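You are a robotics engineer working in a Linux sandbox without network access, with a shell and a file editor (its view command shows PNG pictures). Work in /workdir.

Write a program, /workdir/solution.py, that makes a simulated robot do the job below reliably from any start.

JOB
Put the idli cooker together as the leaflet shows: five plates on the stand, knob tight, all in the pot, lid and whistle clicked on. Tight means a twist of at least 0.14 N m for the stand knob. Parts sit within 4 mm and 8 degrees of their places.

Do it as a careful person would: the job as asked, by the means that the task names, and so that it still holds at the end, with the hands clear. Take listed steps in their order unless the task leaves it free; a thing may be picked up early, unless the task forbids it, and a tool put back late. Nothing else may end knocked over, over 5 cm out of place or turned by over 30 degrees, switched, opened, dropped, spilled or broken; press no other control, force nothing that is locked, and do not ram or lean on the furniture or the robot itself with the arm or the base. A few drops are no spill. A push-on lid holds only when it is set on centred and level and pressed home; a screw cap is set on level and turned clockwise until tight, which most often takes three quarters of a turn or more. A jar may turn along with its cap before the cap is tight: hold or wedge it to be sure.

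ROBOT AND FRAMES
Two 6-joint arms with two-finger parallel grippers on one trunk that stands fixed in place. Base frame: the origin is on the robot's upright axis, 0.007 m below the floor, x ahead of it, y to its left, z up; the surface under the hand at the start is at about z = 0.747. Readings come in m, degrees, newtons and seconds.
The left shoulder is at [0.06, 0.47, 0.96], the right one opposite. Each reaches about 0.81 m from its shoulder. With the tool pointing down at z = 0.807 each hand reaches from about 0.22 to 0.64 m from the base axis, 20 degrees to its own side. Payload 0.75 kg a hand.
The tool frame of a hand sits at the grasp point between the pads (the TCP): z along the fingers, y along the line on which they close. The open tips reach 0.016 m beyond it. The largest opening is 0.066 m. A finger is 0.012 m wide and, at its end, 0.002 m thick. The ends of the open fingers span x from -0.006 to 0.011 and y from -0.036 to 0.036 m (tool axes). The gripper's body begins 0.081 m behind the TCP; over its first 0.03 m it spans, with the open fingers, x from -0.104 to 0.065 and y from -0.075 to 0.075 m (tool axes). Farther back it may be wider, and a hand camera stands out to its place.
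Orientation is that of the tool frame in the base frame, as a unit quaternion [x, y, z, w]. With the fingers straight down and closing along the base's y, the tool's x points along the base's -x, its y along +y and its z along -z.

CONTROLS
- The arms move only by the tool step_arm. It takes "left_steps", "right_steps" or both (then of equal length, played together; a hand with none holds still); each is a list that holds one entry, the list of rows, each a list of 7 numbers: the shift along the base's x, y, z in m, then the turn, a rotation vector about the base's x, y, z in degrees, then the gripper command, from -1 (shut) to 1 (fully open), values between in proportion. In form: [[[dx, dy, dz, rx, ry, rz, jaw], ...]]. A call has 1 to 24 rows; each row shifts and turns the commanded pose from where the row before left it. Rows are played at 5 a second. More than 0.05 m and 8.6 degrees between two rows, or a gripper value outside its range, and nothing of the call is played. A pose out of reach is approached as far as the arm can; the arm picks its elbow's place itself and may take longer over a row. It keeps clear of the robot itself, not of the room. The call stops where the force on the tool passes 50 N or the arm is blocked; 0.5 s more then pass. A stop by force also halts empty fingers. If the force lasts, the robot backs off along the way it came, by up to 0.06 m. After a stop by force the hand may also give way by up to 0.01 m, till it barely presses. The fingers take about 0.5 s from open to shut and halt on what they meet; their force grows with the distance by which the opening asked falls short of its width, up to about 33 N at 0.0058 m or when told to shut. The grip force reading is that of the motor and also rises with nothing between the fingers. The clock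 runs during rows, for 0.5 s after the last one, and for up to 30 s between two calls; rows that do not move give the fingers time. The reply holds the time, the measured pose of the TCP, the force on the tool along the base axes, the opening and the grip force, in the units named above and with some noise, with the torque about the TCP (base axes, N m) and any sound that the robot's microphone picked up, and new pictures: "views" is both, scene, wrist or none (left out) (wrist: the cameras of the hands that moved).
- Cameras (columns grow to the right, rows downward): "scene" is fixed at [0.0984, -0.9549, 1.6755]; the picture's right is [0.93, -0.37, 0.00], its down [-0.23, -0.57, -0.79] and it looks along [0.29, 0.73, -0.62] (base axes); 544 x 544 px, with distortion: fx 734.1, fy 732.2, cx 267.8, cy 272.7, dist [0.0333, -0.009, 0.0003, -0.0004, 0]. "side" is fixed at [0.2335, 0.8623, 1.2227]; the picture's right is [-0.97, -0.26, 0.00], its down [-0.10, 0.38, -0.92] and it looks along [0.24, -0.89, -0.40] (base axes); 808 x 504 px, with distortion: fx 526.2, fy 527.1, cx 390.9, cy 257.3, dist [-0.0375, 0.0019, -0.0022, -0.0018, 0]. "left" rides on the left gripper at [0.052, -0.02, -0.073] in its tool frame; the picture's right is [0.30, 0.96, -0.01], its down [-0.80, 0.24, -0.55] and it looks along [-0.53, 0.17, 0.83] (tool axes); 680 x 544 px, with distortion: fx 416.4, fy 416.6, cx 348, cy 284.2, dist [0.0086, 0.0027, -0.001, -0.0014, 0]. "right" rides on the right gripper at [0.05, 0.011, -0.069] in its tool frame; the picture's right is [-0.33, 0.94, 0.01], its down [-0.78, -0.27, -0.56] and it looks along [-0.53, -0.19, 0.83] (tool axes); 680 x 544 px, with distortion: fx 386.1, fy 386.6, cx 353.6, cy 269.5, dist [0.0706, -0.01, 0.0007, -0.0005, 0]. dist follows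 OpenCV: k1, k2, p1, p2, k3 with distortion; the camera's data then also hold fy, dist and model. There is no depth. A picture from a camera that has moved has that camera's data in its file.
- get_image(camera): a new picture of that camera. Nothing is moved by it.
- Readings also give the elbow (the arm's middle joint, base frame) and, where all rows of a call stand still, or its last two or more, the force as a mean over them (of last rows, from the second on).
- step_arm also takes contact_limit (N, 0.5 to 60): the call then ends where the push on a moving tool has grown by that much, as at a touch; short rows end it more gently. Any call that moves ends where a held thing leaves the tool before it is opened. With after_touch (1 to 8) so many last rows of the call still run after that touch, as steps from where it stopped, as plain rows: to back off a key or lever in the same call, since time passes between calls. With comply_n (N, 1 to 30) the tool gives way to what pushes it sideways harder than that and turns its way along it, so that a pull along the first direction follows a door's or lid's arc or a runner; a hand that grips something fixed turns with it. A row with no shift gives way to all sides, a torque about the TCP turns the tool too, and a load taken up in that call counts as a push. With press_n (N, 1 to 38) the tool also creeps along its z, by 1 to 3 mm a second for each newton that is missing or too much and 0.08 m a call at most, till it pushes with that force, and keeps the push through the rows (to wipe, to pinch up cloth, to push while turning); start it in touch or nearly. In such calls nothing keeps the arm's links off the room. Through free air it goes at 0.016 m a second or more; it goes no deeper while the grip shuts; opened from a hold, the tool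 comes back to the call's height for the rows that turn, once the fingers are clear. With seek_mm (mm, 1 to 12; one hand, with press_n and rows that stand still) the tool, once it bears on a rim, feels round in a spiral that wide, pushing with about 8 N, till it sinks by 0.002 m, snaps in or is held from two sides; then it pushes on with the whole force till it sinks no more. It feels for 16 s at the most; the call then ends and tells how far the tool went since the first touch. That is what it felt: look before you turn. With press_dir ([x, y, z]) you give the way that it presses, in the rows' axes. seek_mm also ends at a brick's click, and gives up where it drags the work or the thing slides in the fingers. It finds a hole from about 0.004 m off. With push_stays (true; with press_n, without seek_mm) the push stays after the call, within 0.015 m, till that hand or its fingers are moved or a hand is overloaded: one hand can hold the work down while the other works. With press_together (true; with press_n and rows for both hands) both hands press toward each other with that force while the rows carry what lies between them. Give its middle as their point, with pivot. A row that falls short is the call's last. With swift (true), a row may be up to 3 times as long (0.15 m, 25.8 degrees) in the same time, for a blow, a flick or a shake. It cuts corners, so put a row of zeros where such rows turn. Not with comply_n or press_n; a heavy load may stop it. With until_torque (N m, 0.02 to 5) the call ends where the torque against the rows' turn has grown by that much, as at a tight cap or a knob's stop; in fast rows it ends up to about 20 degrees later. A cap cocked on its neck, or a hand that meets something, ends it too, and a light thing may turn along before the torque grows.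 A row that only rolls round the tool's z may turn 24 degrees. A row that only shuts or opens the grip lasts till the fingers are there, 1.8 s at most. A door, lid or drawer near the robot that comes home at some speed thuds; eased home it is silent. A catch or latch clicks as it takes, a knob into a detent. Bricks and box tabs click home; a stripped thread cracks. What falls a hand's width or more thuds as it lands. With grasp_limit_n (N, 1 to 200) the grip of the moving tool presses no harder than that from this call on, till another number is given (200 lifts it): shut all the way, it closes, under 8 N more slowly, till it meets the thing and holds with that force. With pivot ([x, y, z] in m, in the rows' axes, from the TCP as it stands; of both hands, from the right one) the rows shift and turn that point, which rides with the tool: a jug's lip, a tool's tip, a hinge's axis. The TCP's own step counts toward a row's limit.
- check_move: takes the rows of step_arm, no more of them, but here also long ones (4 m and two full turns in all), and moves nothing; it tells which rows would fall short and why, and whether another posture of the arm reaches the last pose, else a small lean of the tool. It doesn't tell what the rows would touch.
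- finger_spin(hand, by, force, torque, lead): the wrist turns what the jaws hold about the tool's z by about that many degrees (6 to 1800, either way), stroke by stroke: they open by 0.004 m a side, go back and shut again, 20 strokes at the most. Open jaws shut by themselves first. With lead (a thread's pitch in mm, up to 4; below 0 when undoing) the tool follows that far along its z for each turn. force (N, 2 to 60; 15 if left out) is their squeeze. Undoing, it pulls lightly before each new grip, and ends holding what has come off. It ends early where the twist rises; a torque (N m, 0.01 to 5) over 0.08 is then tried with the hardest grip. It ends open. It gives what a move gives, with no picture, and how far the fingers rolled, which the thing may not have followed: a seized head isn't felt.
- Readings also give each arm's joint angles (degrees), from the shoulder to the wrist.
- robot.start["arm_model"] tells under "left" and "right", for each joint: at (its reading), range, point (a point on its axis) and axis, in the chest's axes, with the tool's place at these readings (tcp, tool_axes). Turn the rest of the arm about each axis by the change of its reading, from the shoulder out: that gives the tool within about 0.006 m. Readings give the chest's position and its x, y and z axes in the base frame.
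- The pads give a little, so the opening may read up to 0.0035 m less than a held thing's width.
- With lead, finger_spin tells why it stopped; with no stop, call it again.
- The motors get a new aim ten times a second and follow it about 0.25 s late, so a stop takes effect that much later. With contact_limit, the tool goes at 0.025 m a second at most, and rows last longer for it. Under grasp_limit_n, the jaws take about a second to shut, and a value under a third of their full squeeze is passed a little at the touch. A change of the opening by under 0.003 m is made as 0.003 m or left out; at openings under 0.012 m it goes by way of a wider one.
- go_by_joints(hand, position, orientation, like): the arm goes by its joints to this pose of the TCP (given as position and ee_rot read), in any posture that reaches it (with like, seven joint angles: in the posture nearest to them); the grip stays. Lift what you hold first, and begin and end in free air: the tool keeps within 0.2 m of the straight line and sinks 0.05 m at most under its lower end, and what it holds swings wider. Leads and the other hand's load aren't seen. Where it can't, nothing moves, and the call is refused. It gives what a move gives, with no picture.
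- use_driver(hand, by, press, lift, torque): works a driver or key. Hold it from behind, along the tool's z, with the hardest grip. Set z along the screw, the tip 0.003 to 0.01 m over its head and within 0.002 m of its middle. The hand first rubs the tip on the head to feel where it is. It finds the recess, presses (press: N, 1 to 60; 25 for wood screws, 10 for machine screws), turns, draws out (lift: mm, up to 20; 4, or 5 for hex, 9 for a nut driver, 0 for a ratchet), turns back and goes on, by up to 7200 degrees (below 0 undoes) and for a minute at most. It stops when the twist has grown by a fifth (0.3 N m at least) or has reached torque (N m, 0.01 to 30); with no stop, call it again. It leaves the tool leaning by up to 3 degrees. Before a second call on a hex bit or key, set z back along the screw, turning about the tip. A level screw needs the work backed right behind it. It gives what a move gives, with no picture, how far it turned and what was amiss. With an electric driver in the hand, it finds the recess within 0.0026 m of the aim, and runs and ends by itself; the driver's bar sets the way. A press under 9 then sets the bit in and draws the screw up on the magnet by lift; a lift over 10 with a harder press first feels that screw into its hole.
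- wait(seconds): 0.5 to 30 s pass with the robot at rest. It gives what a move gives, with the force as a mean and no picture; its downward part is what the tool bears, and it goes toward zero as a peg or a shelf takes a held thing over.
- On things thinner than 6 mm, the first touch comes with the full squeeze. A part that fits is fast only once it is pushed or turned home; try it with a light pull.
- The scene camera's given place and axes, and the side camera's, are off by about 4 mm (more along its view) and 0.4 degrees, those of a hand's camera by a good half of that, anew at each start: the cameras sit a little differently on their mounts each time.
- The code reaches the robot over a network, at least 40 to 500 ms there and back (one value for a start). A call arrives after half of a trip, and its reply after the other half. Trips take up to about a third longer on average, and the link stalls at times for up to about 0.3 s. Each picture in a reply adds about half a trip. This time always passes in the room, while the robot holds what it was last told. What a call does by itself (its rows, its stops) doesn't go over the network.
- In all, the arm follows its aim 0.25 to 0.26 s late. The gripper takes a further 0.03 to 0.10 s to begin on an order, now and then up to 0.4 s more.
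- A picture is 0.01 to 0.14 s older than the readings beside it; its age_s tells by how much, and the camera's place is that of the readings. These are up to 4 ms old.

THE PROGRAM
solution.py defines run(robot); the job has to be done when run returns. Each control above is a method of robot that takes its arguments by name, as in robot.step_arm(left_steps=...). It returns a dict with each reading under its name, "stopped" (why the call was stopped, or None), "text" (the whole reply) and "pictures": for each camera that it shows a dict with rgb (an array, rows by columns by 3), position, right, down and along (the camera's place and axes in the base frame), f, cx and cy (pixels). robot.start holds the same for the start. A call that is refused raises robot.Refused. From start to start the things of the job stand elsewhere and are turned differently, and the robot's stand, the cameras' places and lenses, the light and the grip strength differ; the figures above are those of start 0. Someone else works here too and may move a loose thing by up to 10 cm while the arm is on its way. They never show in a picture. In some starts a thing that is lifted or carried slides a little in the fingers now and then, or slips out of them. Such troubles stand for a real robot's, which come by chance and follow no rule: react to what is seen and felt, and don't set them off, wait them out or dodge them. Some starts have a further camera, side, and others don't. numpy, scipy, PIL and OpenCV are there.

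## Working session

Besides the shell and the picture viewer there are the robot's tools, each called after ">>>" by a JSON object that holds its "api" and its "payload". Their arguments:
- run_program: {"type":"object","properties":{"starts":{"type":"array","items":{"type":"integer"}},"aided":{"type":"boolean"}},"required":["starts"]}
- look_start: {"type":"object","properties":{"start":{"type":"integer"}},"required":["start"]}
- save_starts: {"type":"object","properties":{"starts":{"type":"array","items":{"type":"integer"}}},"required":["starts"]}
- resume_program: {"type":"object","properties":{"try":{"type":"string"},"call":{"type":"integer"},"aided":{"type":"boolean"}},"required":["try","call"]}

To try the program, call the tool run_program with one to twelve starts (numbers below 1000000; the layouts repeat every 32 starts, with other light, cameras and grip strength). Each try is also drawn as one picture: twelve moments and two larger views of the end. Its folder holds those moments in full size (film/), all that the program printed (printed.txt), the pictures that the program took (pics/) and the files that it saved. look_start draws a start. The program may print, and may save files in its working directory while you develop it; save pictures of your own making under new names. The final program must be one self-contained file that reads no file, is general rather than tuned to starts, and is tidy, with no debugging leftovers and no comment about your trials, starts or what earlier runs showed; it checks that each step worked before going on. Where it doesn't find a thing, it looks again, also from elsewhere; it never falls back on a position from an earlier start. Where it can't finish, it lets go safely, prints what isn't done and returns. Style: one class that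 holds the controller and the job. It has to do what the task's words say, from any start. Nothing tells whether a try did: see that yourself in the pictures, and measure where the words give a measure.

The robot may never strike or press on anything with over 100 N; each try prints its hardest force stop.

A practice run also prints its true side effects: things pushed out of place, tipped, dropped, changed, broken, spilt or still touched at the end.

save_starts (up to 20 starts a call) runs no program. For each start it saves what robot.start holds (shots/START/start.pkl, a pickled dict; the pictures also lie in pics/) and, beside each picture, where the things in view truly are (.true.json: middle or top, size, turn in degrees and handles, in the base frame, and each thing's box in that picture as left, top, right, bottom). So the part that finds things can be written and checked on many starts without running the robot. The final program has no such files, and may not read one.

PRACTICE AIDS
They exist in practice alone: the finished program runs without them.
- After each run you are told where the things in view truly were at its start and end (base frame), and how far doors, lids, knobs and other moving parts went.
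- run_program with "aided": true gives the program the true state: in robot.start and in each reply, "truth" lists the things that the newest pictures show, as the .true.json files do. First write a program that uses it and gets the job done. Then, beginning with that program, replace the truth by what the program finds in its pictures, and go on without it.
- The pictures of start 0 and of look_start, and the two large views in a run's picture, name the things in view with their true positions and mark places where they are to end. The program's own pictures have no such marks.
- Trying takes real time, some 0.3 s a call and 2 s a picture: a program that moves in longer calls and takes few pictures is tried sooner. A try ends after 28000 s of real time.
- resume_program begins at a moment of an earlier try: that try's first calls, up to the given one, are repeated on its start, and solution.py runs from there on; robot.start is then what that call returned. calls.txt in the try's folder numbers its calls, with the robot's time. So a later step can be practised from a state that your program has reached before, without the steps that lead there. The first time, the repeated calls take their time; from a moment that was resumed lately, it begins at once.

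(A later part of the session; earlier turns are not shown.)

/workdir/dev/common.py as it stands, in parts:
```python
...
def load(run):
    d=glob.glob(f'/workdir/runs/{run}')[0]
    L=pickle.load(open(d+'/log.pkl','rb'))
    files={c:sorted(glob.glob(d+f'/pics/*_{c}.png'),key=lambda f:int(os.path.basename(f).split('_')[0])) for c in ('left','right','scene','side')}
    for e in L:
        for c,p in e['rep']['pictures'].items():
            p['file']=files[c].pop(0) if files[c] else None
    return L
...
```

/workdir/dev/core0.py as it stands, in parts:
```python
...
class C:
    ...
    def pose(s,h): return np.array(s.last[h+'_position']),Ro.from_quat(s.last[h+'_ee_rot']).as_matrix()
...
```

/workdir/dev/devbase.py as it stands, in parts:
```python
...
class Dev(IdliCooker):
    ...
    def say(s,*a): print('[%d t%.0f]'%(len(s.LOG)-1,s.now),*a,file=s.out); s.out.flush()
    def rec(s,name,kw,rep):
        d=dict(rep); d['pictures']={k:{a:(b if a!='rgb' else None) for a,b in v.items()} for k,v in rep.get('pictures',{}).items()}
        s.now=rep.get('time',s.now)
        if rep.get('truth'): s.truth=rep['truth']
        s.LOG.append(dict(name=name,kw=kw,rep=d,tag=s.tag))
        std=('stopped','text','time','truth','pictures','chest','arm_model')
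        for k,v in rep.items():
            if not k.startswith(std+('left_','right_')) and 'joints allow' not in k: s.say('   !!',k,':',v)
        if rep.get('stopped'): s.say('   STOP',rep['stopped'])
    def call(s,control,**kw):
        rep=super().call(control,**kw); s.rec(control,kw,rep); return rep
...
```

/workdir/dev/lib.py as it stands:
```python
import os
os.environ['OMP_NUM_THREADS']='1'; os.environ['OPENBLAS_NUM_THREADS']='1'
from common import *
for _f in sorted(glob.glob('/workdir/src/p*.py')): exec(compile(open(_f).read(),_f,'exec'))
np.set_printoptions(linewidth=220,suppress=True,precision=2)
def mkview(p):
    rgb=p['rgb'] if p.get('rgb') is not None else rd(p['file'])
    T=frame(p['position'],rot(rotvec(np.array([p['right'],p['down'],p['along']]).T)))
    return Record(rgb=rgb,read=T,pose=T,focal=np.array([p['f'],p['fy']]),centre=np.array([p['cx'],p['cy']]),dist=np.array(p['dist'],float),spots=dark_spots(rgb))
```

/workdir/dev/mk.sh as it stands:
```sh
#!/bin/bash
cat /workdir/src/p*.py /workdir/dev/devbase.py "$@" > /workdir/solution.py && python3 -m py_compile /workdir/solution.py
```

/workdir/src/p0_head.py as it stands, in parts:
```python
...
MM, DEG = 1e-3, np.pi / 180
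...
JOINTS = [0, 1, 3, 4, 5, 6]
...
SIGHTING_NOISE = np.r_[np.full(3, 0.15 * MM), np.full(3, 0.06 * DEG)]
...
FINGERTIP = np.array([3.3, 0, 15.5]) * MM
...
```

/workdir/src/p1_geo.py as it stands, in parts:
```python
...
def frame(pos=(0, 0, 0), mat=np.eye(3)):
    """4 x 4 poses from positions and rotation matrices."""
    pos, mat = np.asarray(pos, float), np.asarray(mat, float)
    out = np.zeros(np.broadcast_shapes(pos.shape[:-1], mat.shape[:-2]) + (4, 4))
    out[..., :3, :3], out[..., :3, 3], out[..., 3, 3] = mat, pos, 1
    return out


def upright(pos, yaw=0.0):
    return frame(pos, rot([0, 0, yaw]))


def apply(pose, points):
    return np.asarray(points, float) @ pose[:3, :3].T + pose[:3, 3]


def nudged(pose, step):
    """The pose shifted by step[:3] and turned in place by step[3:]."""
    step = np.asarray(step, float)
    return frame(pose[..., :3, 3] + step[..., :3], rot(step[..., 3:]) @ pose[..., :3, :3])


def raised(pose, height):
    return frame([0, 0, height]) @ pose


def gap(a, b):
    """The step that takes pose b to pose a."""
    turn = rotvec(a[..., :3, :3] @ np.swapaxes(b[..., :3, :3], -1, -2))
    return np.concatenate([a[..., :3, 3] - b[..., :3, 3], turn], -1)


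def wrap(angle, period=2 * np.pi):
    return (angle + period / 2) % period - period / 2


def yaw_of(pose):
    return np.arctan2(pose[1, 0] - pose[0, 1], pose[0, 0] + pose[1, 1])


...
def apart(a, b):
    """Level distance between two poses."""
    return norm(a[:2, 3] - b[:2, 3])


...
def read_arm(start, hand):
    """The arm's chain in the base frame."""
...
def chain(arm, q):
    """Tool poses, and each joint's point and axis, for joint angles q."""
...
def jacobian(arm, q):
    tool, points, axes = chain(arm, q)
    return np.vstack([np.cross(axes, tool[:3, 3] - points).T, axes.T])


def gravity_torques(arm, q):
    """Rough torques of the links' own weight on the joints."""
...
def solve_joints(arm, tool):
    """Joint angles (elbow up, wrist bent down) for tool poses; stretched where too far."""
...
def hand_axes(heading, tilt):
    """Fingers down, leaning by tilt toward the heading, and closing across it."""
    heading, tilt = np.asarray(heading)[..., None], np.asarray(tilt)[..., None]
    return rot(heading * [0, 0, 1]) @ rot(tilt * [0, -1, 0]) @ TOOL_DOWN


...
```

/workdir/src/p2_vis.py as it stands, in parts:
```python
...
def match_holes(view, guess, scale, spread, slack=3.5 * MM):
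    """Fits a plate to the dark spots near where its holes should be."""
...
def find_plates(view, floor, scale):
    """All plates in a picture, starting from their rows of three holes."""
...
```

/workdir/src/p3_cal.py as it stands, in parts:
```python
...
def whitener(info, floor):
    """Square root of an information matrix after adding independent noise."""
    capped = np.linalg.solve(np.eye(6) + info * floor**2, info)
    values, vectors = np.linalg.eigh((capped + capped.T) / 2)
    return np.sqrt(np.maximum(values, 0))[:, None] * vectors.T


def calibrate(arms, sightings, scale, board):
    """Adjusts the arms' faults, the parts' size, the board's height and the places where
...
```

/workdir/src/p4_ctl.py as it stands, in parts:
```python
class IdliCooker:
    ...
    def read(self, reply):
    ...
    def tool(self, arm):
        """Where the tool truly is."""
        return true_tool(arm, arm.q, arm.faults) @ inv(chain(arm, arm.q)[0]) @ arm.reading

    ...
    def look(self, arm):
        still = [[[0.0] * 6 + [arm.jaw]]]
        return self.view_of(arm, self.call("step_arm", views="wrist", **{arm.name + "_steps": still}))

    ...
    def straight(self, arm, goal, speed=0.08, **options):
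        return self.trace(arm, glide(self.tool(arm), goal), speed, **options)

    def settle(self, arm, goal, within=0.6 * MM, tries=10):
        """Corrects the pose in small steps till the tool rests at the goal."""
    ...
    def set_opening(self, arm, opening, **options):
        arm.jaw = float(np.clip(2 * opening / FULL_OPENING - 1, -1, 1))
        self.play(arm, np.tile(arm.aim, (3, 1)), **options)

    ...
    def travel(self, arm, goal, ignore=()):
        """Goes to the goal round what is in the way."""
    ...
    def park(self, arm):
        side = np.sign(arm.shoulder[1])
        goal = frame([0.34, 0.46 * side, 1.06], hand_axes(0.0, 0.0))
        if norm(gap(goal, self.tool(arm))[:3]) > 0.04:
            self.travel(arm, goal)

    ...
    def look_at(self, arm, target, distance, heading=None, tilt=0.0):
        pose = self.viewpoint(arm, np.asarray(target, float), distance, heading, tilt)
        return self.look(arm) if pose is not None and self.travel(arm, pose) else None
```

View /workdir/dev/m0.png

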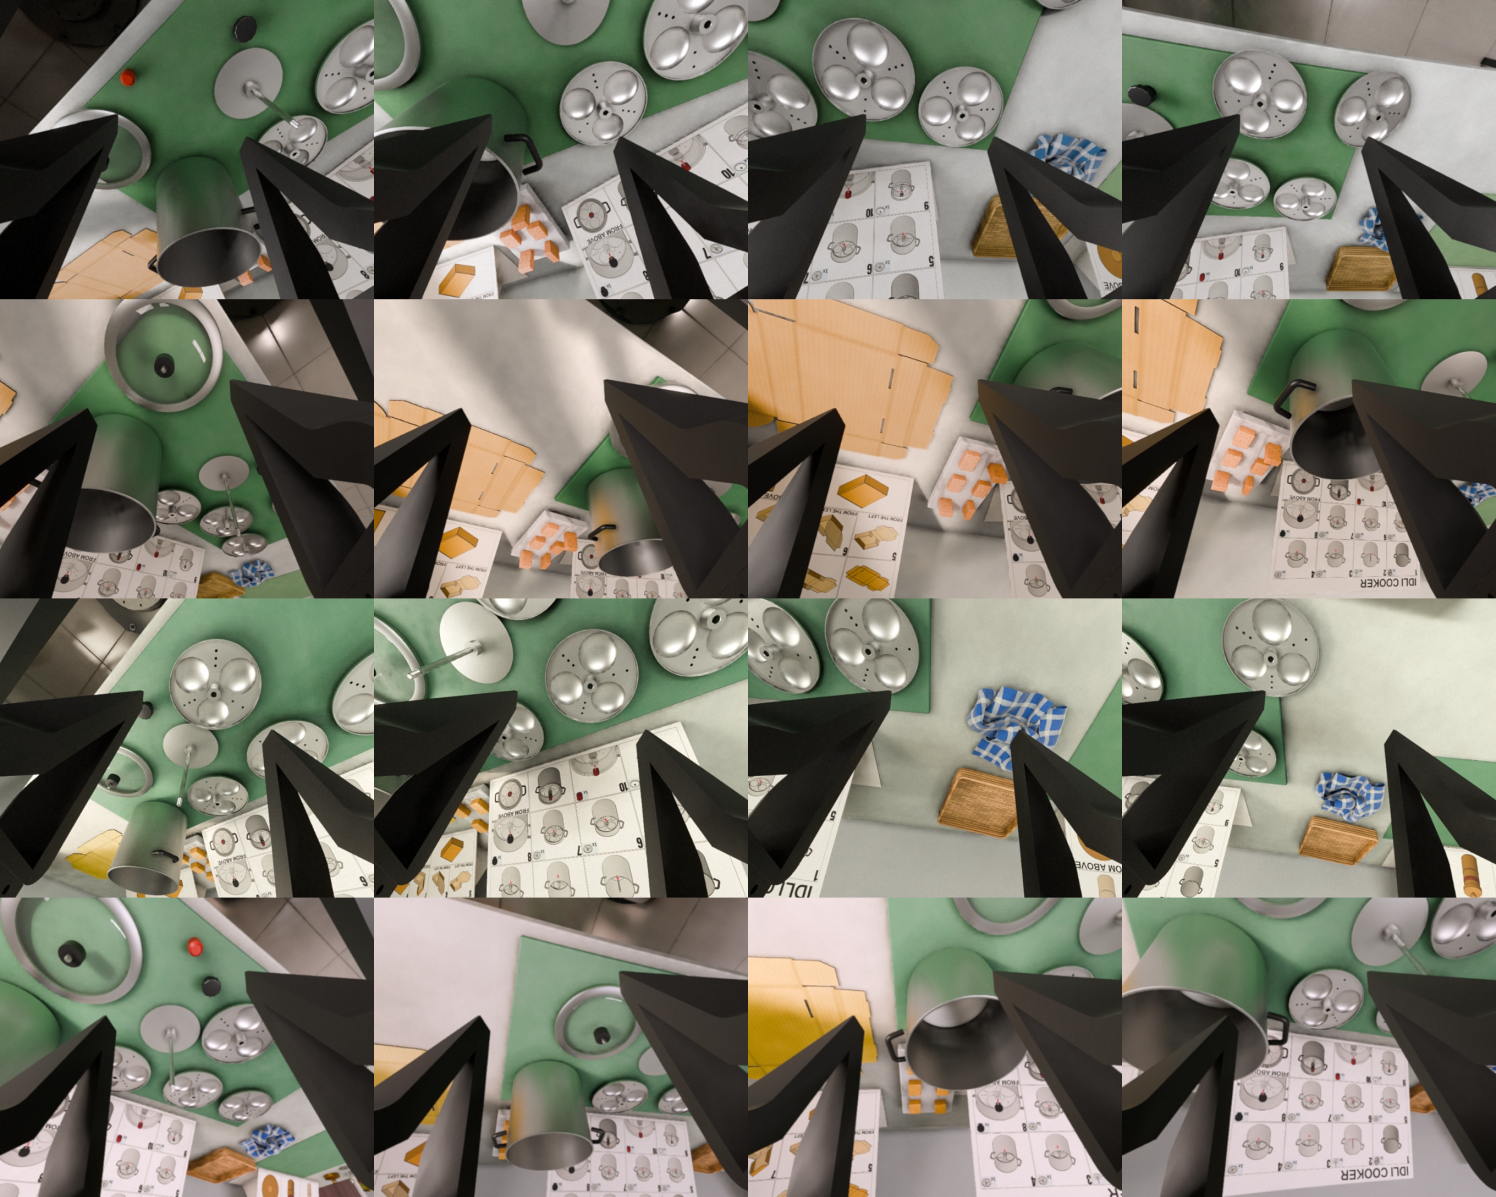

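```bash
cd /workdir/dev && python3 - <<'E'
s=open('devbase.py').read()
s=s.replace("s.LOG.append(dict(name=name,kw=kw,rep=d,tag=s.tag))","s.LOG.append(dict(name=name,kw=kw,rep=d,tag=s.tag))\n        if hasattr(s,'arms'): s.LOG[-1]['aim']={a.name:(a.aim.copy(),a.slack.copy()) for a in s.arms}")
open('devbase.py','w').write(s)
E
cat > aid.py <<'E'
KIND={'idli plate':'plate','idli stand':'stand','stand knob':'knob','whistle':'whistle','idli pot lid':'lid','idli pot':'pot'}
az=lambda A,p:np.arctan2(*(p-A.shoulder)[1::-1])
def tpose(t): return upright([*t['centre'][:2],t['centre'][2]-t['size'][2]/2],np.radians(t['yaw']))
def setup(d,arms):
    for t in d.truth:
        if t['name'] in KIND: d.things.append(Record(kind=KIND[t['name']],parts=[],true=tpose(t),place=Record(pose=tpose(t),level=t['tilt']==0,on_board=t['tilt']==0,seen=False)))
        if t['name']=='green board': d.board=d.tboard=t['foot_top_z'][1]
    d.plates=plates=[t for t in d.things if t.kind=='plate']; d.get=lambda k:[t for t in d.things if t.kind==k][0]
    def note(v):
        if v is None: d.say('no view',d.tag); return
        n=0
        for p in find_plates(v,d.board,d.scale):
            if not (1 in p.holes and 4 in p.holes): continue
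            pl=[x.place for x in plates if apart(x.place.pose,p.pose)<0.06]
            if not pl: continue
            if not pl[0].seen: pl[0].pose=p.pose; pl[0].seen=True
            rel=inv(v.pose)@p.pose; rel[:3,3]/=d.scale; n+=1
            d.sightings.append(Record(arm=v.arm,q=v.q,mount=v.mount,relative=rel,place=pl[0],weight=whitener(p.info,SIGHTING_NOISE)))
        if n: d.scale,d.board=calibrate(d.arms,d.sightings,d.scale,d.board)
    d.note=note
    L,R=d.left,d.right
    d.park(R); d.tag='cal'
    plates.sort(key=lambda t:-t.place.pose[1,3])
    for i,(h,t,r) in enumerate([(0,0,.25)]*5+[(-130,0,.22),(-70,20,.2),(-20,-20,.25),(0,30,.2),(50,0,.17),(90,25,.24),(140,-20,.2),(150,10,.25)]):
        p=plates[i%5].place.pose[:3,3]; note(d.look_at(L,p,r,az(L,p)+h*DEG,t*DEG))
    if arms==2:
        d.park(L)
        for i,(h,t,r) in enumerate([(0,20,.25),(60,0,.25),(-60,0,.22),(0,0,.2),(120,0,.25),(-120,0,.25)]):
            p=plates[4-i%2].place.pose[:3,3]; note(d.look_at(R,p,r,az(R,p)+h*DEG,t*DEG))
    A=np.array([t.true[:2,3] for t in plates if t.place.level]); B=np.array([t.place.pose[:2,3] for t in plates if t.place.level])
    a,b=A-A.mean(0),B-B.mean(0); th=np.arctan2((a[:,0]*b[:,1]-a[:,1]*b[:,0]).sum(),(a*b).sum())
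    d.X=upright([*B.mean(0),d.board],th)@frame([*-A.mean(0),-d.tboard])
    d.say('align',np.degrees(th),(B.mean(0)-A.mean(0))*1e3,(d.board-d.tboard)*1e3,'scale %.4f'%d.scale)
    for t in d.things:
        if t.kind!='plate': t.place.pose=d.X@t.true
def shot(d,names=None,cam='scene'):
    r=d.call('get_image',camera=cam)
    for t in r.get('truth',[]):
        if t['name'] in KIND and (names is None or KIND[t['name']] in names): d.say('   T',t['name'],t['centre'],t['yaw'],t['tilt'],t['foot_top_z'])
def grasp_pose(d,thing,height,heading,tilt):
    P=thing.place.pose
    axes=P[:3,:3]@hand_axes(heading-yaw_of(P),tilt)
    return frame(apply(P,[0,0,height*d.scale])-axes@FINGERTIP,axes)
def err(d,arm,goal): return gap(d.tool(arm),goal)*[1e3,1e3,1e3,1/DEG,1/DEG,1/DEG]
def pick(d,arm,thing,height,heading,tilt,opening,**kw):
    G=grasp_pose(d,thing,height,heading,tilt)
    d.set_opening(arm,opening)
    d.say('travel',d.travel(arm,raised(G,0.03),[thing]),err(d,arm,raised(G,0.03)))
    d.settle(arm,raised(G,0.022),1.5*MM)
    d.straight(arm,raised(G,0.003),0.04); d.say('down',err(d,arm,G))
    d.say('settle',d.settle(arm,G),err(d,arm,G))
    d.set_opening(arm,0,**kw); d.say('width %.1f'%(arm.opening*1e3),err(d,arm,G))
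    arm.held=thing; arm.grip=inv(d.tool(arm))@thing.place.pose; arm.grip[1,3]=0
    d.straight(arm,raised(G,0.03),0.05); d.say('lifted',err(d,arm,raised(G,0.03)))
E
cat > e5.py <<'E'
def main(d):
    setup(d,1); L=d.left; S=d.get('stand'); d.tag='job'
    for n,p in enumerate(d.plates):
        pos=p.place.pose[:3,3]
        heading=az(L,pos)+wrap(yaw_of(p.place.pose)+60*DEG*(n%2)-az(L,pos),120*DEG)
        pick(d,L,p,17*MM,heading,0,0.036)
        v=d.look(L); f=match_holes(v,d.tool(L)@L.grip,d.scale,np.r_[np.full(3,3*MM),np.full(3,3*DEG)])
        if f:
            g=inv(d.tool(L))@f.pose; d.say('in hand',f.holes,f.miss,gap(g,L.grip)*[1e3,1e3,1e3,57,57,57]); L.grip=g
        H=az(L,S.place.pose[:3,3])
        yaw=yaw_of(p.place.pose)+H-heading
        off=[0,1.5,2.5,3.5,4.5][n]*MM
        at=lambda z:upright(S.place.pose[:3,3]+[off,0,z*MM*d.scale],yaw)@inv(L.grip)
        d.say('travel',d.travel(L,at(145)),err(d,L,at(145)))
        d.say('settle',d.settle(L,at(136)),err(d,L,at(136)))
        end=max(8+20*n,26)
        for z in list(range(130,95,-6))+[end+10,end+4,end]:
            if z<end: continue
            d.straight(L,at(z),0.03); d.say('z',z,err(d,L,at(z)),d.LOG[-1]['rep']['left_ft_force'])
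            if err(d,L,at(z))[2]>10: break
        shot(d,['stand'])
        d.set_opening(L,0.036); L.held=None; p.place=Record(pose=at(end)@L.grip)
        d.straight(L,at(150)); shot(d,['stand','plate'])
E
./mk.sh aid.py e5.py
```

```text
(no output)
```

>>> {"api": "run_program", "payload": {"starts": [5], "aided": true}}

```text
start 5: the program ran to its end; ended at 292 s after 185 calls; force stops 0; side effects: none; picture: runs/009_start5/film.png
truly, at the start (base frame, m): idli pot middle [0.55, -0.039, 0.832], turned -90.0 degrees; idli stand middle [0.378, 0.148, 0.823], turned 61.0 degrees; idli plate middle [0.329, 0.276, 0.771], turned 59.0 degrees; idli plate middle [0.289, 0.438, 0.771], turned -29.0 degrees; idli plate middle [0.504, 0.323, 0.771], turned -143.0 degrees; idli plate middle [0.51, 0.509, 0.771], turned -86.0 degrees; idli plate middle [0.552, 0.141, 0.771], turned 109.0 degrees; stand knob middle [0.295, 0.125, 0.767], turned -158.0 degrees; idli pot lid middle [0.387, -0.057, 0.781], turned 84.0 degrees; whistle middle [0.344, 0.075, 0.767], turned 150.0 degrees; green board middle [0.434, 0.187, 0.75], turned -83.0 degrees; idli cooker leaflet middle [0.758, 0.267, 0.877], turned -90.0 degrees; yellow sweet box right front ear middle [0.562, -0.263, 0.746], turned to -0.0 degrees (shut 90.0, open 0.0); mango sweet middle [0.714, -0.09, 0.79], turned 96.0 degrees; mango sweet middle [0.712, -0.026, 0.79], turned 99.0 degrees; yellow sweet box inner wall middle [0.67, -0.202, 0.746], turned to 0.0 degrees (shut 90.0, open 0.0)
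truly, at the end (base frame, m): idli pot middle [0.55, -0.039, 0.832], turned -90.0 degrees; idli stand middle [0.388, 0.151, 0.823], turned 56.0 degrees; idli plate middle [0.388, 0.151, 0.842], turned 115.0 degrees; idli plate middle [0.388, 0.151, 0.802], turned -16.0 degrees; idli plate middle [0.388, 0.151, 0.822], turned 162.0 degrees; idli plate middle [0.388, 0.151, 0.782], turned 156.0 degrees; idli plate middle [0.387, 0.151, 0.862], turned 67.0 degrees; stand knob middle [0.295, 0.125, 0.767], turned -158.0 degrees; idli pot lid middle [0.387, -0.057, 0.781], turned 84.0 degrees; whistle middle [0.344, 0.075, 0.767], turned 150.0 degrees; green board middle [0.434, 0.187, 0.75], turned -83.0 degrees; idli cooker leaflet middle [0.758, 0.267, 0.877], turned -90.0 degrees; mango sweet middle [0.712, -0.026, 0.79], turned 99.0 degrees; yellow sweet box right back ear middle [0.585, -0.462, 0.746], turned to 0.0 degrees (shut 90.0, open 0.0); yellow sweet box right side middle [0.574, -0.364, 0.746], turned to 0.0 degrees (shut 90.0, open 0.0); yellow sweet box right lid wing middle [0.606, -0.558, 0.746], turned to 0.0 degrees (shut 90.0, open 0.0)
truly, parts that move: yellow sweet box right front ear turns from 90 (shut) to 0 (open) degrees: -0 at the start, -0 to -0 on the way, -0 at the end; yellow sweet box inner wall turns from 90 (shut) to 0 (open) degrees: 0 at the start, 0 to 0 on the way, 0 at the end; yellow sweet box right back ear turns from 90 (shut) to 0 (open) degrees: 0 at the start, 0 to 0 on the way, 0 at the end; yellow sweet box right side turns from 90 (shut) to 0 (open) degrees: 0 at the start, 0 to 0 on the way, 0 at the end; yellow sweet box right lid wing turns from 90 (shut) to 0 (open) degrees: 0 at the start, 0 to 0 on the way, 0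 at the end
```

```bash
cd /workdir && cat runs/009*/out.txt | cut -c1-130
```

```text
[28 t68] align 0.4727504549885821 [7.6 4.6] 0.9858874150421304 scale 1.0027
[30 t74] travel True [-7.1  0.6 -9.6 -0.1 -0.1  0.7]
[33 t78] down [ 1.7  0.   3.8  0.4 -0.2 -0.4]
[35 t80] settle True [ 0.2  0.6 -0.1 -0.1  0.  -0. ]
[36 t82] width 16.6 [ 0.5  0.6 -0.4  0.  -0.2 -0. ]
[37 t84] lifted [-1.4 -0.4 -2.7  0.1  0.1  0.2]
[38 t85] in hand [1 5 6] 1.4872892812222402 [-0.2  0.4 -0.9 -5.8 -0.5 -0.9]
[40 t92] travel True [ 0.4 -2.7  1.8 -0.8  0.9 -0.1]
[45 t97] settle True [-0.3 -0.3  0.1 -0.2  0.1 -0.1]
[46 t99] z 130 [ 1.7 -0.8  1.5 -0.5 -0.5  0.1] [2.8, -2.7, 5.6]
[47 t100] z 124 [ 1.1 -1.3  0.2 -0.  -0.3  0. ] [1.6, -1.6, 4.9]
[48 t101] z 118 [ 0.6 -0.  -0.1  0.  -0.2 -0. ] [2.6, -2.9, 6.0]
[49 t102] z 112 [ 0.8  0.  -0.9  0.  -0.2 -0.1] [2.5, -3.7, 4.8]
[50 t103] z 106 [ 0.6  0.1 -0.8  0.1 -0.3  0. ] [3.0, -3.0, 6.2]
[51 t104] z 100 [ 1.1 -1.   4.  -0.5 -0.1 -0.1] [3.1, -2.2, 10.9]
[52 t108] z 36 [-2.7  0.7 -3.7 -0.4  0.3 -0.2] [4.5, -2.6, 5.4]
[53 t109] z 30 [-3.6  1.7 -3.3  0.2  0.4 -0.2] [-3.0, 4.0, 4.0]
[54 t110] z 26 [-0.2  0.5 -1.4  0.2  0.1  0.2] [-14.3, 10.2, 3.8]
[55 t110]    !! taken : 
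[55 t110]    T idli stand [0.379, 0.149, 0.823] 57.0 0 [0.756, 0.889]
[58 t115]    !! taken : 
[58 t115]    T idli stand [0.379, 0.149, 0.823] 57.0 0 [0.756, 0.889]
[58 t115]    T idli plate [0.329, 0.276, 0.771] 59.0 0 [0.756, 0.787]
[58 t115]    T idli plate [0.289, 0.438, 0.771] -29.0 0 [0.756, 0.787]
[58 t115]    T idli plate [0.504, 0.323, 0.771] -143.0 0 [0.756, 0.787]
[58 t115]    T idli plate [0.379, 0.149, 0.782] 157.0 0 [0.767, 0.797]
[58 t115]    T idli plate [0.552, 0.141, 0.771] 109.0 0 [0.756, 0.787]
[60 t121] travel True [ 4.8 -0.3  7.8 -0.9  0.3 -0.6]
[63 t125] down [-0.5 -0.4  3.1 -0.1  0.1  0.1]
[73 t134] settle False [ 1.4 -0.8  2.2  0.  -0.6  0. ]
[74 t135] width 16.3 [ 2.3 -1.1  2.8  0.  -0.7  0. ]
[75 t137] lifted [ 2.6 -0.1  1.9  0.1 -0.5 -0.1]
[78 t145] travel True [  1.8  -3.  -10.9   0.9  -1.4   1.3]
[83 t149] settle True [-0.3  0.2  0.4  0.   0.  -0.1]
[84 t150] z 130 [ 0.9 -0.4  1.1 -0.4 -0.4 -0.1] [3.3, -3.4, 6.5]
[85 t152] z 124 [-0.5 -0.4 -2.  -0.1 -0.2 -0.1] [3.2, -1.8, 5.7]
[86 t153] z 118 [-0.1 -0.2 -0.8 -0.3  0.  -0. ] [1.5, -2.6, 5.5]
[87 t154] z 112 [-0.6 -1.  -1.3  0.  -0.1  0.1] [3.4, -2.3, 6.1]
[88 t155] z 106 [-0.1  0.6 -2.1 -0.2 -0.  -0.1] [2.7, -3.5, 6.2]
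[89 t156] z 100 [-0.7  0.8 -2.5  0.2  0.3 -0.1] [3.3, -2.8, 5.8]
[90 t159] z 38 [-2.2  1.4 -2.   0.3  0.2 -0.2] [3.7, -2.4, 5.4]
[91 t160] z 32 [-0.8  1.2 -1.7  0.3  0.1  0.1] [-9.7, 7.8, 4.7]
[92 t161] z 28 [ 0.9 -0.8  2.2 -0.5 -0.3  0.1] [-4.2, 4.3, 6.9]
[93 t161]    !! taken : 
[93 t161]    T idli stand [0.38, 0.147, 0.823] 56.0 0 [0.756, 0.889]
[96 t166]    !! taken : 
[96 t166]    T idli stand [0.38, 0.147, 0.823] 56.0 0 [0.756, 0.889]
[96 t166]    T idli plate [0.329, 0.276, 0.771] 59.0 0 [0.756, 0.787]
[96 t166]    T idli plate [0.38, 0.147, 0.802] -16.0 0 [0.787, 0.817]
[96 t166]    T idli plate [0.504, 0.323, 0.771] -143.0 0 [0.756, 0.787]
[96 t166]    T idli plate [0.38, 0.147, 0.782] 156.0 0 [0.767, 0.797]
[96 t166]    T idli plate [0.552, 0.141, 0.771] 109.0 0 [0.756, 0.787]
[98 t172] travel True [ 1.7 -1.3  3.   0.2 -0.8  0. ]
[103 t177] down [ 0.1 -0.8  3.6  0.   0.  -0.1]
[104 t178] settle True [ 0.5  0.1  0.9  0.  -0.1 -0.2]
[105 t180] width 16.6 [ 0.7  0.4  0.9  0.1 -0.1  0.1]
[106 t182] lifted [-1.5  1.5 -3.   0.1  0.7  0.1]
[107 t182] in hand [0 1 2 3 4 6 7 8] 0.14099350273060374 [-0.2  0.1 -0.  -0.1 -0.3  0.1]
[108 t188] travel True [ 2.  -0.   3.  -0.3 -0.2 -0.2]
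[110 t190] settle True [ 0.3  0.4  0.2 -0.   0.3  0. ]
[111 t191] z 130 [-1.1 -0.  -2.1 -0.2 -0.   0.1] [0.7, 0.0, 5.8]
[112 t192] z 124 [ 0.6 -0.2  0.7 -0.2 -0.   0.1] [1.9, -2.5, 5.1]
[113 t194] z 118 [-1.   1.3 -2.   0.1 -0.1  0. ] [3.5, -2.3, 6.1]
[114 t195] z 112 [-0.1  1.5 -2.2  0.3  0.3  0. ] [-4.4, 3.2, 3.1]
[115 t196] z 106 [-0.8  0.2 -3.3  0.2  0.3 -0.1] [3.1, -1.7, 5.4]
[116 t197] z 100 [-0.8  0.  -2.3  0.1  0.1 -0.2] [2.6, -1.7, 4.7]
[117 t199] z 58 [-1.2  1.9 -3.3 -0.   0.1  0.3] [3.8, -3.7, 6.2]
[118 t201] z 52 [-1.4  1.5 -1.9  0.3  0.2  0.3] [-10.3, 11.3, 4.3]
[119 t201] z 48 [-0.  -0.6  2.1 -0.3 -0.3 -0.3] [-10.7, 9.8, 7.1]
[120 t201]    !! taken : 
[120 t201]    T idli stand [0.38, 0.148, 0.823] 56.0 0 [0.756, 0.889]
[123 t207]    !! taken : 
[123 t207]    T idli stand [0.38, 0.148, 0.823] 56.0 0 [0.756, 0.889]
[123 t207]    T idli plate [0.329, 0.276, 0.771] 59.0 0 [0.756, 0.787]
[123 t207]    T idli plate [0.381, 0.147, 0.802] -17.0 0 [0.787, 0.817]
[123 t207]    T idli plate [0.381, 0.147, 0.822] 162.0 0 [0.807, 0.837]
[123 t207]    T idli plate [0.38, 0.148, 0.782] 155.0 0 [0.767, 0.797]
[123 t207]    T idli plate [0.552, 0.141, 0.771] 109.0 0 [0.756, 0.787]
[125 t212] travel True [ 0.8 -1.6  4.3 -0.3  1.3 -0.6]
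[128 t216] down [-1.2  0.3  1.5 -0.2  0.1 -0.2]
[130 t218] settle True [-0.5  0.3 -1.   0.   0.1 -0. ]
[131 t219] width 16.3 [-0.6  0.9 -1.3  0.1 -0.   0.1]
[132 t221] lifted [-0.   0.   0.5  0.1 -0.3  0.2]
[133 t222] in hand [0 1 2 8] 0.2974780129683618 [-1.2  1.  -5.4 -8.6 -5.5  0.1]
[134 t227] travel True [ 0.8 -0.6 -7.1  1.3 -1.   1. ]
[144 t236] settle False [-0.9  0.1  0.7  0.1  0.   0.1]
[145 t237] z 130 [-0.1  1.1 -0.2  0.1  0.  -0. ] [0.2, -1.3, 4.5]
[146 t238] z 124 [-0.7  0.3  0.2 -0.2 -0.   0.1] [4.0, -2.2, 5.3]
[147 t239] z 118 [-1.5  0.7 -2.7  0.2  0.2 -0.1] [-5.6, 5.3, 4.3]
[148 t240] z 112 [-1.   0.1  0.6  0.1  0.   0. ] [3.1, -3.0, 8.8]
[149 t242] z 106 [-0.5 -0.2  3.4 -0.1 -0.3 -0.1] [3.1, -4.3, 12.9]
[150 t243] z 100 [-0.5 -0.4  1.  -0.3  0.1 -0.2] [3.8, -4.6, 14.8]
[151 t245] z 78 [-0.4  1.3 -2.2  0.1  0.1 -0. ] [4.7, -3.3, 12.1]
[152 t246] z 72 [-1.   0.3  1.8 -0.1 -0.  -0.1] [6.2, -4.6, 20.7]
[153 t247] z 68 [ 0.1 -0.9  6.1 -0.3 -0.3  0. ] [1.0, -0.7, 24.0]
[154 t247]    !! taken : 
[154 t247]    T idli stand [0.382, 0.148, 0.823] 56.0 0 [0.756, 0.889]
[157 t251]    !! taken : 
[157 t251]    T idli stand [0.387, 0.151, 0.823] 56.0 0 [0.756, 0.889]
[157 t251]    T idli plate [0.387, 0.152, 0.842] 115.0 0 [0.827, 0.857]
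[157 t251]    T idli plate [0.387, 0.151, 0.802] -16.0 0 [0.787, 0.817]
[157 t251]    T idli plate [0.387, 0.151, 0.822] 162.0 0 [0.807, 0.837]
[157 t251]    T idli plate [0.387, 0.151, 0.782] 156.0 0 [0.767, 0.797]
[157 t251]    T idli plate [0.552, 0.141, 0.771] 109.0 0 [0.756, 0.787]
[159 t257] travel True [-2.1  3.2 -4.6  1.3 -0.5  0. ]
[161 t260] down [ 1.5 -0.7  5.1 -0.2 -0.5  0.1]
[162 t261] settle True [-0.4  0.2 -0.1 -0.1  0.2  0.2]
[163 t263] width 17.0 [-0.4  0.4 -1.1 -0.1  0.4 -0.3]
[164 t265] lifted [-1.8  0.1 -6.2  0.2  0.6  0.1]
[165 t266] in hand [0 1 2 3 4 5 6 8] 0.11349912724734203 [ 0.   0.1 -0.3 -0.1  0.1 -0.1]
[166 t271] travel True [ 12.1 -11.7  11.   -1.2   0.3   0.3]
[176 t281] settle False [-0.3  0.2  0.8 -0.1  0.  -0.1]
[177 t282] z 130 [ 0.1  0.2 -0.5 -0.1 -0.1  0. ] [4.0, -2.7, 6.5]
[178 t284] z 124 [-0.6  0.1 -1.4  0.   0.1  0.3] [-1.2, 1.9, 4.3]
[179 t285] z 118 [ 0.8 -1.6  4.4 -0.7 -0.6  0.1] [8.7, -8.8, 17.6]
[180 t286] z 112 [ 1.9 -2.8 10.  -1.  -1.1 -0.2] [7.7, -9.3, 24.8]
[181 t288] z 106 [ 3.3 -3.1 12.4 -1.4 -1.4 -0.1] [4.5, -5.6, 32.9]
[182 t288]    !! taken : 
[182 t288]    T idli stand [0.387, 0.151, 0.823] 56.0 0 [0.756, 0.889]
[185 t292]    !! taken : 
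[185 t292]    T idli stand [0.388, 0.151, 0.823] 56.0 0 [0.756, 0.889]
[185 t292]    T idli plate [0.388, 0.151, 0.842] 115.0 0 [0.827, 0.857]
[185 t292]    T idli plate [0.388, 0.151, 0.802] -16.0 0 [0.787, 0.817]
[185 t292]    T idli plate [0.388, 0.151, 0.822] 162.0 0 [0.807, 0.837]
[185 t292]    T idli plate [0.388, 0.151, 0.782] 156.0 0 [0.767, 0.797]
[185 t292]    T idli plate [0.387, 0.151, 0.862] 67.0 0 [0.847, 0.877]
```

```bash
cd /workdir/dev && cat > c1.py <<'E'
from lib import *
import matplotlib; 
E
python3 -c "import matplotlib" 2>&1; cat > c1.py <<'E'
from lib import *
import sys
def series(run,hand='left'):
    L=load(run); arm=read_arm(L[0]['rep'],hand)
    q=np.radians(L[0]['rep'][hand+'_joint angles'])[JOINTS]; T=chain(arm,q)[0]; out=[]
    for k,e in enumerate(L[1:],1):
        st=e['kw'].get(hand+'_steps')
        if not st: continue
        aims=[solve_joints(arm,T)]
        for r in st[0]:
            T=nudged(T,np.r_[r[:3],np.radians(r[3:6])]); a=solve_joints(arm,T)
            for _ in range(2): a=a+np.linalg.solve(jacobian(arm,a),gap(T,chain(arm,a)[0]))
            aims.append(a)
        q0=q; q=np.radians(e['rep'][hand+'_joint angles'])[JOINTS]
        out.append(dict(k=k,aims=np.array(aims),q=q,q0=q0,tau=gravity_torques(arm,q),w=e['rep'][hand+'_width'],f=e['rep'][hand+'_ft_force']))
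    return arm,out
if __name__=='__main__':
    arm,S=series(sys.argv[1])
    for s in S[:60]:
        print(s['k'],len(s['aims'])-1,'lag',np.degrees(s['aims'][-1]-s['q']),'dq',np.round(np.degrees(s['q']-s['q0'])[:3],1),'tau',s['tau'][1:3])
E
python3 c1.py 009_start5
```

```text
Traceback (most recent call last):
  File "<string>", line 1, in <module>
    import matplotlib
ModuleNotFoundError: No module named 'matplotlib'
2 12 lag [ 0.14  1.17 -0.18 -0.43 -0.22  0.45] dq [-29.1   4.9  12.4] tau [5.98 3.32]
3 1 lag [ 0.14  1.07 -0.28 -0.43 -0.12  0.45] dq [0.  0.1 0.1] tau [5.99 3.32]
4 10 lag [ 0.55  0.52  0.61 -0.54 -0.56  0.67] dq [ 14.8 -41.7  45.1] tau [1.9  3.26]
5 1 lag [ 0.55  0.52  0.51 -0.54 -0.56  0.67] dq [0.  0.  0.1] tau [1.9  3.26]
6 11 lag [ 0.45  1.28 -0.78 -0.58  0.12  0.48] dq [  8.7  44.5 -48.7] tau [6.21 3.3 ]
7 1 lag [ 0.45  1.18 -0.78 -0.58  0.22  0.48] dq [0.  0.1 0. ] tau [6.22 3.3 ]
8 9 lag [ 0.64 -0.02  0.05 -0.75 -0.32  0.8 ] dq [ 18.5 -24.7  30.5] tau [3.79 3.18]
9 1 lag [ 0.54 -0.02 -0.05 -0.75 -0.32  0.8 ] dq [0.1 0.  0.1] tau [3.78 3.18]
10 14 lag [ 0.08  1.38 -2.3  -0.64  1.09  0.5 ] dq [ -4.2  54.3 -81.9] tau [8.5  3.54]
11 1 lag [ 0.08  1.28 -2.3  -0.44  1.09  0.3 ] dq [0.  0.1 0. ] tau [8.5  3.54]
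12 21 lag [ 0.16 -0.6   2.49 -0.4  -3.4   0.18] dq [-42.9 -21.8  41.7] tau [6.88 3.31]
13 1 lag [ 0.16 -0.6   2.39 -0.4  -3.4   0.18] dq [0.  0.  0.1] tau [6.87 3.31]
14 13 lag [ 0.84  0.97  1.14  0.33 -3.03  0.29] dq [-16.7 -36.5  64.5] tau [2.52 2.29]
15 1 lag [ 0.84  0.97  1.14  0.33 -2.93  0.29] dq [0. 0. 0.] tau [2.52 2.3 ]
16 22 lag [ 0.39  1.07 -1.65 -0.88  0.89  0.35] dq [ 47.8  56.3 -99.3] tau [8.08 3.21]
17 1 lag [ 0.39  0.97 -1.65 -0.88  0.89  0.35] dq [0.  0.1 0. ] tau [8.08 3.21]
18 17 lag [ 0.51  2.11  0.16 -1.39 -1.22  1.6 ] dq [ 14.6 -59.   97.9] tau [2.88 2.92]
19 1 lag [ 0.51  1.91  0.16 -1.39 -1.12  1.6 ] dq [0.  0.2 0. ] tau [2.89 2.91]
20 17 lag [ 0.06  1.96 -3.92 -0.53  2.19  0.45] dq [  -2.9   66.7 -106.9] tau [8.76 3.53]
21 1 lag [ 0.06  1.96 -3.92 -0.53  2.19  0.45] dq [0. 0. 0.] tau [8.76 3.53]
22 24 lag [-0.45  0.34 -0.66  0.83 -0.59  0.21] dq [-15.7 -15.7  31.4] tau [7.55 3.13]
23 1 lag [-0.47  0.33 -0.63  0.79 -0.57  0.31] dq [-0.3  0.4 -0.6] tau [7.57 3.13]
24 1 lag [-0.47  0.23 -0.53  0.79 -0.77  0.11] dq [ 0.   0.1 -0.1] tau [7.57 3.12]
25 15 lag [-1.43  2.39  1.07  3.68 -1.82 -4.99] dq [-32.  -58.6  79.7] tau [2.16 2.88]
26 1 lag [-1.43  2.29  0.97  3.68 -1.72 -4.99] dq [0.  0.1 0.1] tau [2.16 2.87]
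27 18 lag [-0.16 -0.68  1.09  0.82 -1.92 -0.09] dq [  33.8   69.1 -106.4] tau [8.37 3.34]
28 1 lag [-0.16 -0.78  1.39  0.82 -2.02 -0.09] dq [ 0.   0.1 -0.3] tau [8.37 3.34]
29 3 lag [-0.16 -0.78  1.39  0.82 -2.02 -0.09] dq [0. 0. 0.] tau [8.37 3.34]
30 18 lag [-0.24  1.38 -0.93  0.73  0.37 -0.49] dq [-27.6 -19.9  53.5] tau [6.7  2.88]
31 2 lag [-0.06  1.29 -1.86  0.52  0.84 -0.63] dq [ 0.1  0.9 -0.8] tau [6.75 2.86]
32 2 lag [-0.02  1.17 -1.53  0.36  0.5  -0.74] dq [ 0.1  0.3 -1.5] tau [6.82 2.91]
33 5 lag [-0.12  1.41 -0.96  0.78  0.48 -0.73] dq [0.2 1.9 0.3] tau [6.89 2.84]
34 1 lag [-0.29  1.37 -0.7   0.73  0.04 -0.68] dq [-0.3  0.3  0. ] tau [6.89 2.82]
35 1 lag [-0.04  1.29 -0.68  0.83  0.05 -0.41] dq [0.1 0.1 0.2] tau [6.89 2.81]
36 3 lag [-0.04  1.29 -0.78  0.83  0.35 -0.51] dq [0.  0.  0.1] tau [6.89 2.81]
37 7 lag [-0.17 -0.87 -1.69  0.69  0.86 -0.77] dq [ 0.2 -3.3 -0.5] tau [6.79 2.95]
38 1 lag [-0.17 -0.87 -1.69  0.69  0.86 -0.77] dq [0. 0. 0.] tau [6.79 2.95]
39 24 lag [ 0.5   1.07 -1.27 -0.47  0.29 -0.05] dq [ 37.7 -15.2  -5.4] tau [6.05 3.45]
40 7 lag [ 0.32  0.94 -0.15 -0.4  -0.29 -0.14] dq [10.3  7.5 -6.9] tau [6.66 3.42]
41 3 lag [ 0.44  0.84 -0.06 -0.7  -0.25  0.39] dq [0.3 0.1 1.5] tau [6.65 3.4 ]
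42 1 lag [ 0.07  1.07 -0.42 -0.62  0.07  0.18] dq [0.  0.3 0.7] tau [6.65 3.38]
43 1 lag [ 0.13 -1.07 -1.09 -0.63  0.16  0.19] dq [-0.1  0.   0.1] tau [6.64 3.37]
44 1 lag [ 0.38 -1.25 -1.18 -0.67  0.08  0.14] dq [ 0.2  0.  -0.3] tau [6.65 3.38]
45 1 lag [ 0.21 -1.19 -1.1  -0.56 -0.13  0.31] dq [-0.2 -0.3 -0.1] tau [6.64 3.39]
46 3 lag [ 0.53  1.03 -0.43 -0.92  0.07  0.51] dq [0.  0.3 0.5] tau [6.66 3.39]
47 3 lag [ 0.41  1.11 -0.45 -0.63  0.04  0.38] dq [0.2 0.5 0.6] tau [6.67 3.36]
48 3 lag [ 0.03  0.98 -0.3  -0.4  -0.21  0.14] dq [0.  0.4 0.7] tau [6.68 3.34]
49 2 lag [ 0.02  1.12 -0.45 -0.32  0.02  0.21] dq [0.  0.4 0.7] tau [6.69 3.31]
50 2 lag [ 0.03  1.07 -0.32 -0.15  0.04  0.08] dq [0.  0.4 0.5] tau [6.7  3.29]
51 2 lag [ 0.17  1.49 -0.07 -0.44 -0.43  0.43] dq [-0.2  0.1  0.1] tau [6.71 3.29]
52 15 lag [ 0.38  1.44 -0.9  -0.72  0.35  0.7 ] dq [0.2 6.  5.1] tau [6.84 2.97]
53 2 lag [ 0.36  1.41 -1.65 -0.86  0.55  0.9 ] dq [0.1 0.7 0.1] tau [6.86 2.93]
54 2 lag [ 0.04  1.41 -1.78 -0.8   0.2   0.67] dq [-0.1  0.5 -0.5] tau [6.9  2.94]
56 3 lag [ 0.04  1.41 -1.68 -0.6   0.    0.67] dq [ 0.   0.  -0.1] tau [6.9  2.94]
57 11 lag [ 0.23 -1.01 -1.49 -0.77  0.8   0.46] dq [-0.3 -9.8 -9.5] tau [6.64 3.44]
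59 3 lag [ 0.23 -1.01 -1.49 -0.67  0.7   0.46] dq [0. 0. 0.] tau [6.64 3.43]
60 16 lag [ 1.23  1.77  0.4  -2.02 -2.1   2.97] dq [-34.2 -23.4  60.1] tau [3.29 2.22]
61 4 lag [ 1.26  1.89  0.35 -2.25 -1.87  2.9 ] dq [0.6 1.6 1.6] tau [3.29 2.07]
62 1 lag [ 1.19  1.93  0.36 -2.26 -2.11  2.79] dq [0.2 0.5 0.3] tau [3.3  2.02]
63 5 lag [ 1.36  1.92  0.28 -2.5  -2.08  3.19] dq [0.  4.2 0.8] tau [3.44 1.76]
```

```bash
cd /workdir/dev && cat > c2.py <<'E'
from c1 import *
from scipy.optimize import least_squares
for run,hand in [('009_start5','left'),('008_start1','left'),('008_start1','right'),('008_start2','left'),('008_start2','right'),('008_start20','left'),('008_start31','right')]:
    arm,S=series(run,hand); S=[s for s in S if s['k']<140]
    # sign of last motion of aims
    sg=np.zeros(6); rows=[]
    for s in S:
        for d in np.diff(s['aims'],axis=0):
            m=abs(d)>0.05*DEG; sg[m]=np.sign(d[m])
        if len(s['aims'])>5: rows.append((s['q'],s['aims'][-1]-s['q'],sg.copy(),s['tau']))
    A=[];b=[]
    for q,lag,sg,tau in rows:
        J=inv(jacobian(arm,q)); R=chain(arm,q)[0][:3,:3]
        A.append(np.c_[J[:,:3]*MM,J[:,3:]@R*DEG,np.diag(sg)*DEG,np.diag(tau)[:,1:5]*DEG]/DEG); b.append(lag/DEG)
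    A=np.vstack(A); b=np.hstack(b)
    r=least_squares(lambda x:np.r_[A@x-b,0.01*x],np.zeros(A.shape[1]),loss='cauchy',f_scale=0.15)
    res=(A@r.x-b).reshape(-1,6)
    print(run,hand,'off',r.x[:6],'fr',r.x[6:12],'sag',r.x[12:]); print('   rms',res.std(0),'med',np.median(abs(res),0),len(rows))
E
python3 c2.py
```

```text
009_start5 left off [ 0.68 -0.27 -7.79 -0.59  1.2  -0.07] fr [0.1  1.01 0.45 0.06 0.29 0.1 ] sag [-0.19 -0.07 -0.75 -0.43]
   rms [0.1  0.2  0.22 0.15 0.22 0.25] med [0.07 0.12 0.14 0.11 0.17 0.12] 36
008_start1 left off [ 0.29  0.01 -7.65 -0.99  0.51 -0.14] fr [0.13 1.23 0.34 0.13 0.24 0.12] sag [-0.2  -0.1  -0.1  -0.31]
   rms [0.1  0.25 0.21 0.14 0.22 0.22] med [0.07 0.15 0.11 0.07 0.17 0.14] 21
008_start1 right off [ 0.26  0.6  -7.53  0.93  0.72  0.11] fr [0.12 1.18 0.36 0.07 0.38 0.23] sag [-0.17 -0.1  -0.69  0.17]
   rms [0.1  0.81 0.41 0.17 0.28 0.2 ] med [0.03 0.11 0.11 0.07 0.13 0.11] 20
008_start2 left off [ 1.26 -0.91 -8.58 -1.09  0.56  0.04] fr [0.19 0.99 0.37 0.08 0.22 0.16] sag [-0.17 -0.07 -0.09  1.25]
   rms [0.1  0.27 0.27 0.17 0.19 0.27] med [0.05 0.16 0.16 0.06 0.04 0.21] 17
008_start2 right off [ 0.87  0.91 -7.47  0.96  0.76  0.13] fr [0.15 1.17 0.37 0.07 0.19 0.14] sag [-0.21 -0.07 -0.58  0.1 ]
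   rms [0.09 0.26 0.21 0.15 0.22 0.19] med [0.06 0.13 0.13 0.05 0.1  0.13] 23
008_start20 left off [ 0.02 -1.71 -9.39 -0.95  0.9   0.07] fr [0.2  1.07 0.37 0.04 0.24 0.13] sag [-0.2  -0.13 -0.45  0.13]
   rms [0.12 0.18 0.26 0.17 0.16 0.23] med [0.05 0.1  0.15 0.09 0.12 0.08] 18
008_start31 right off [ 1.67  0.75 -6.66  0.76  0.83 -0.  ] fr [0.14 1.16 0.42 0.13 0.2  0.09] sag [-0.21 -0.07 -0.   -0.51]
   rms [0.13 0.18 0.22 0.18 0.17 0.25] med [0.09 0.08 0.14 0.1  0.08 0.19] 24
```

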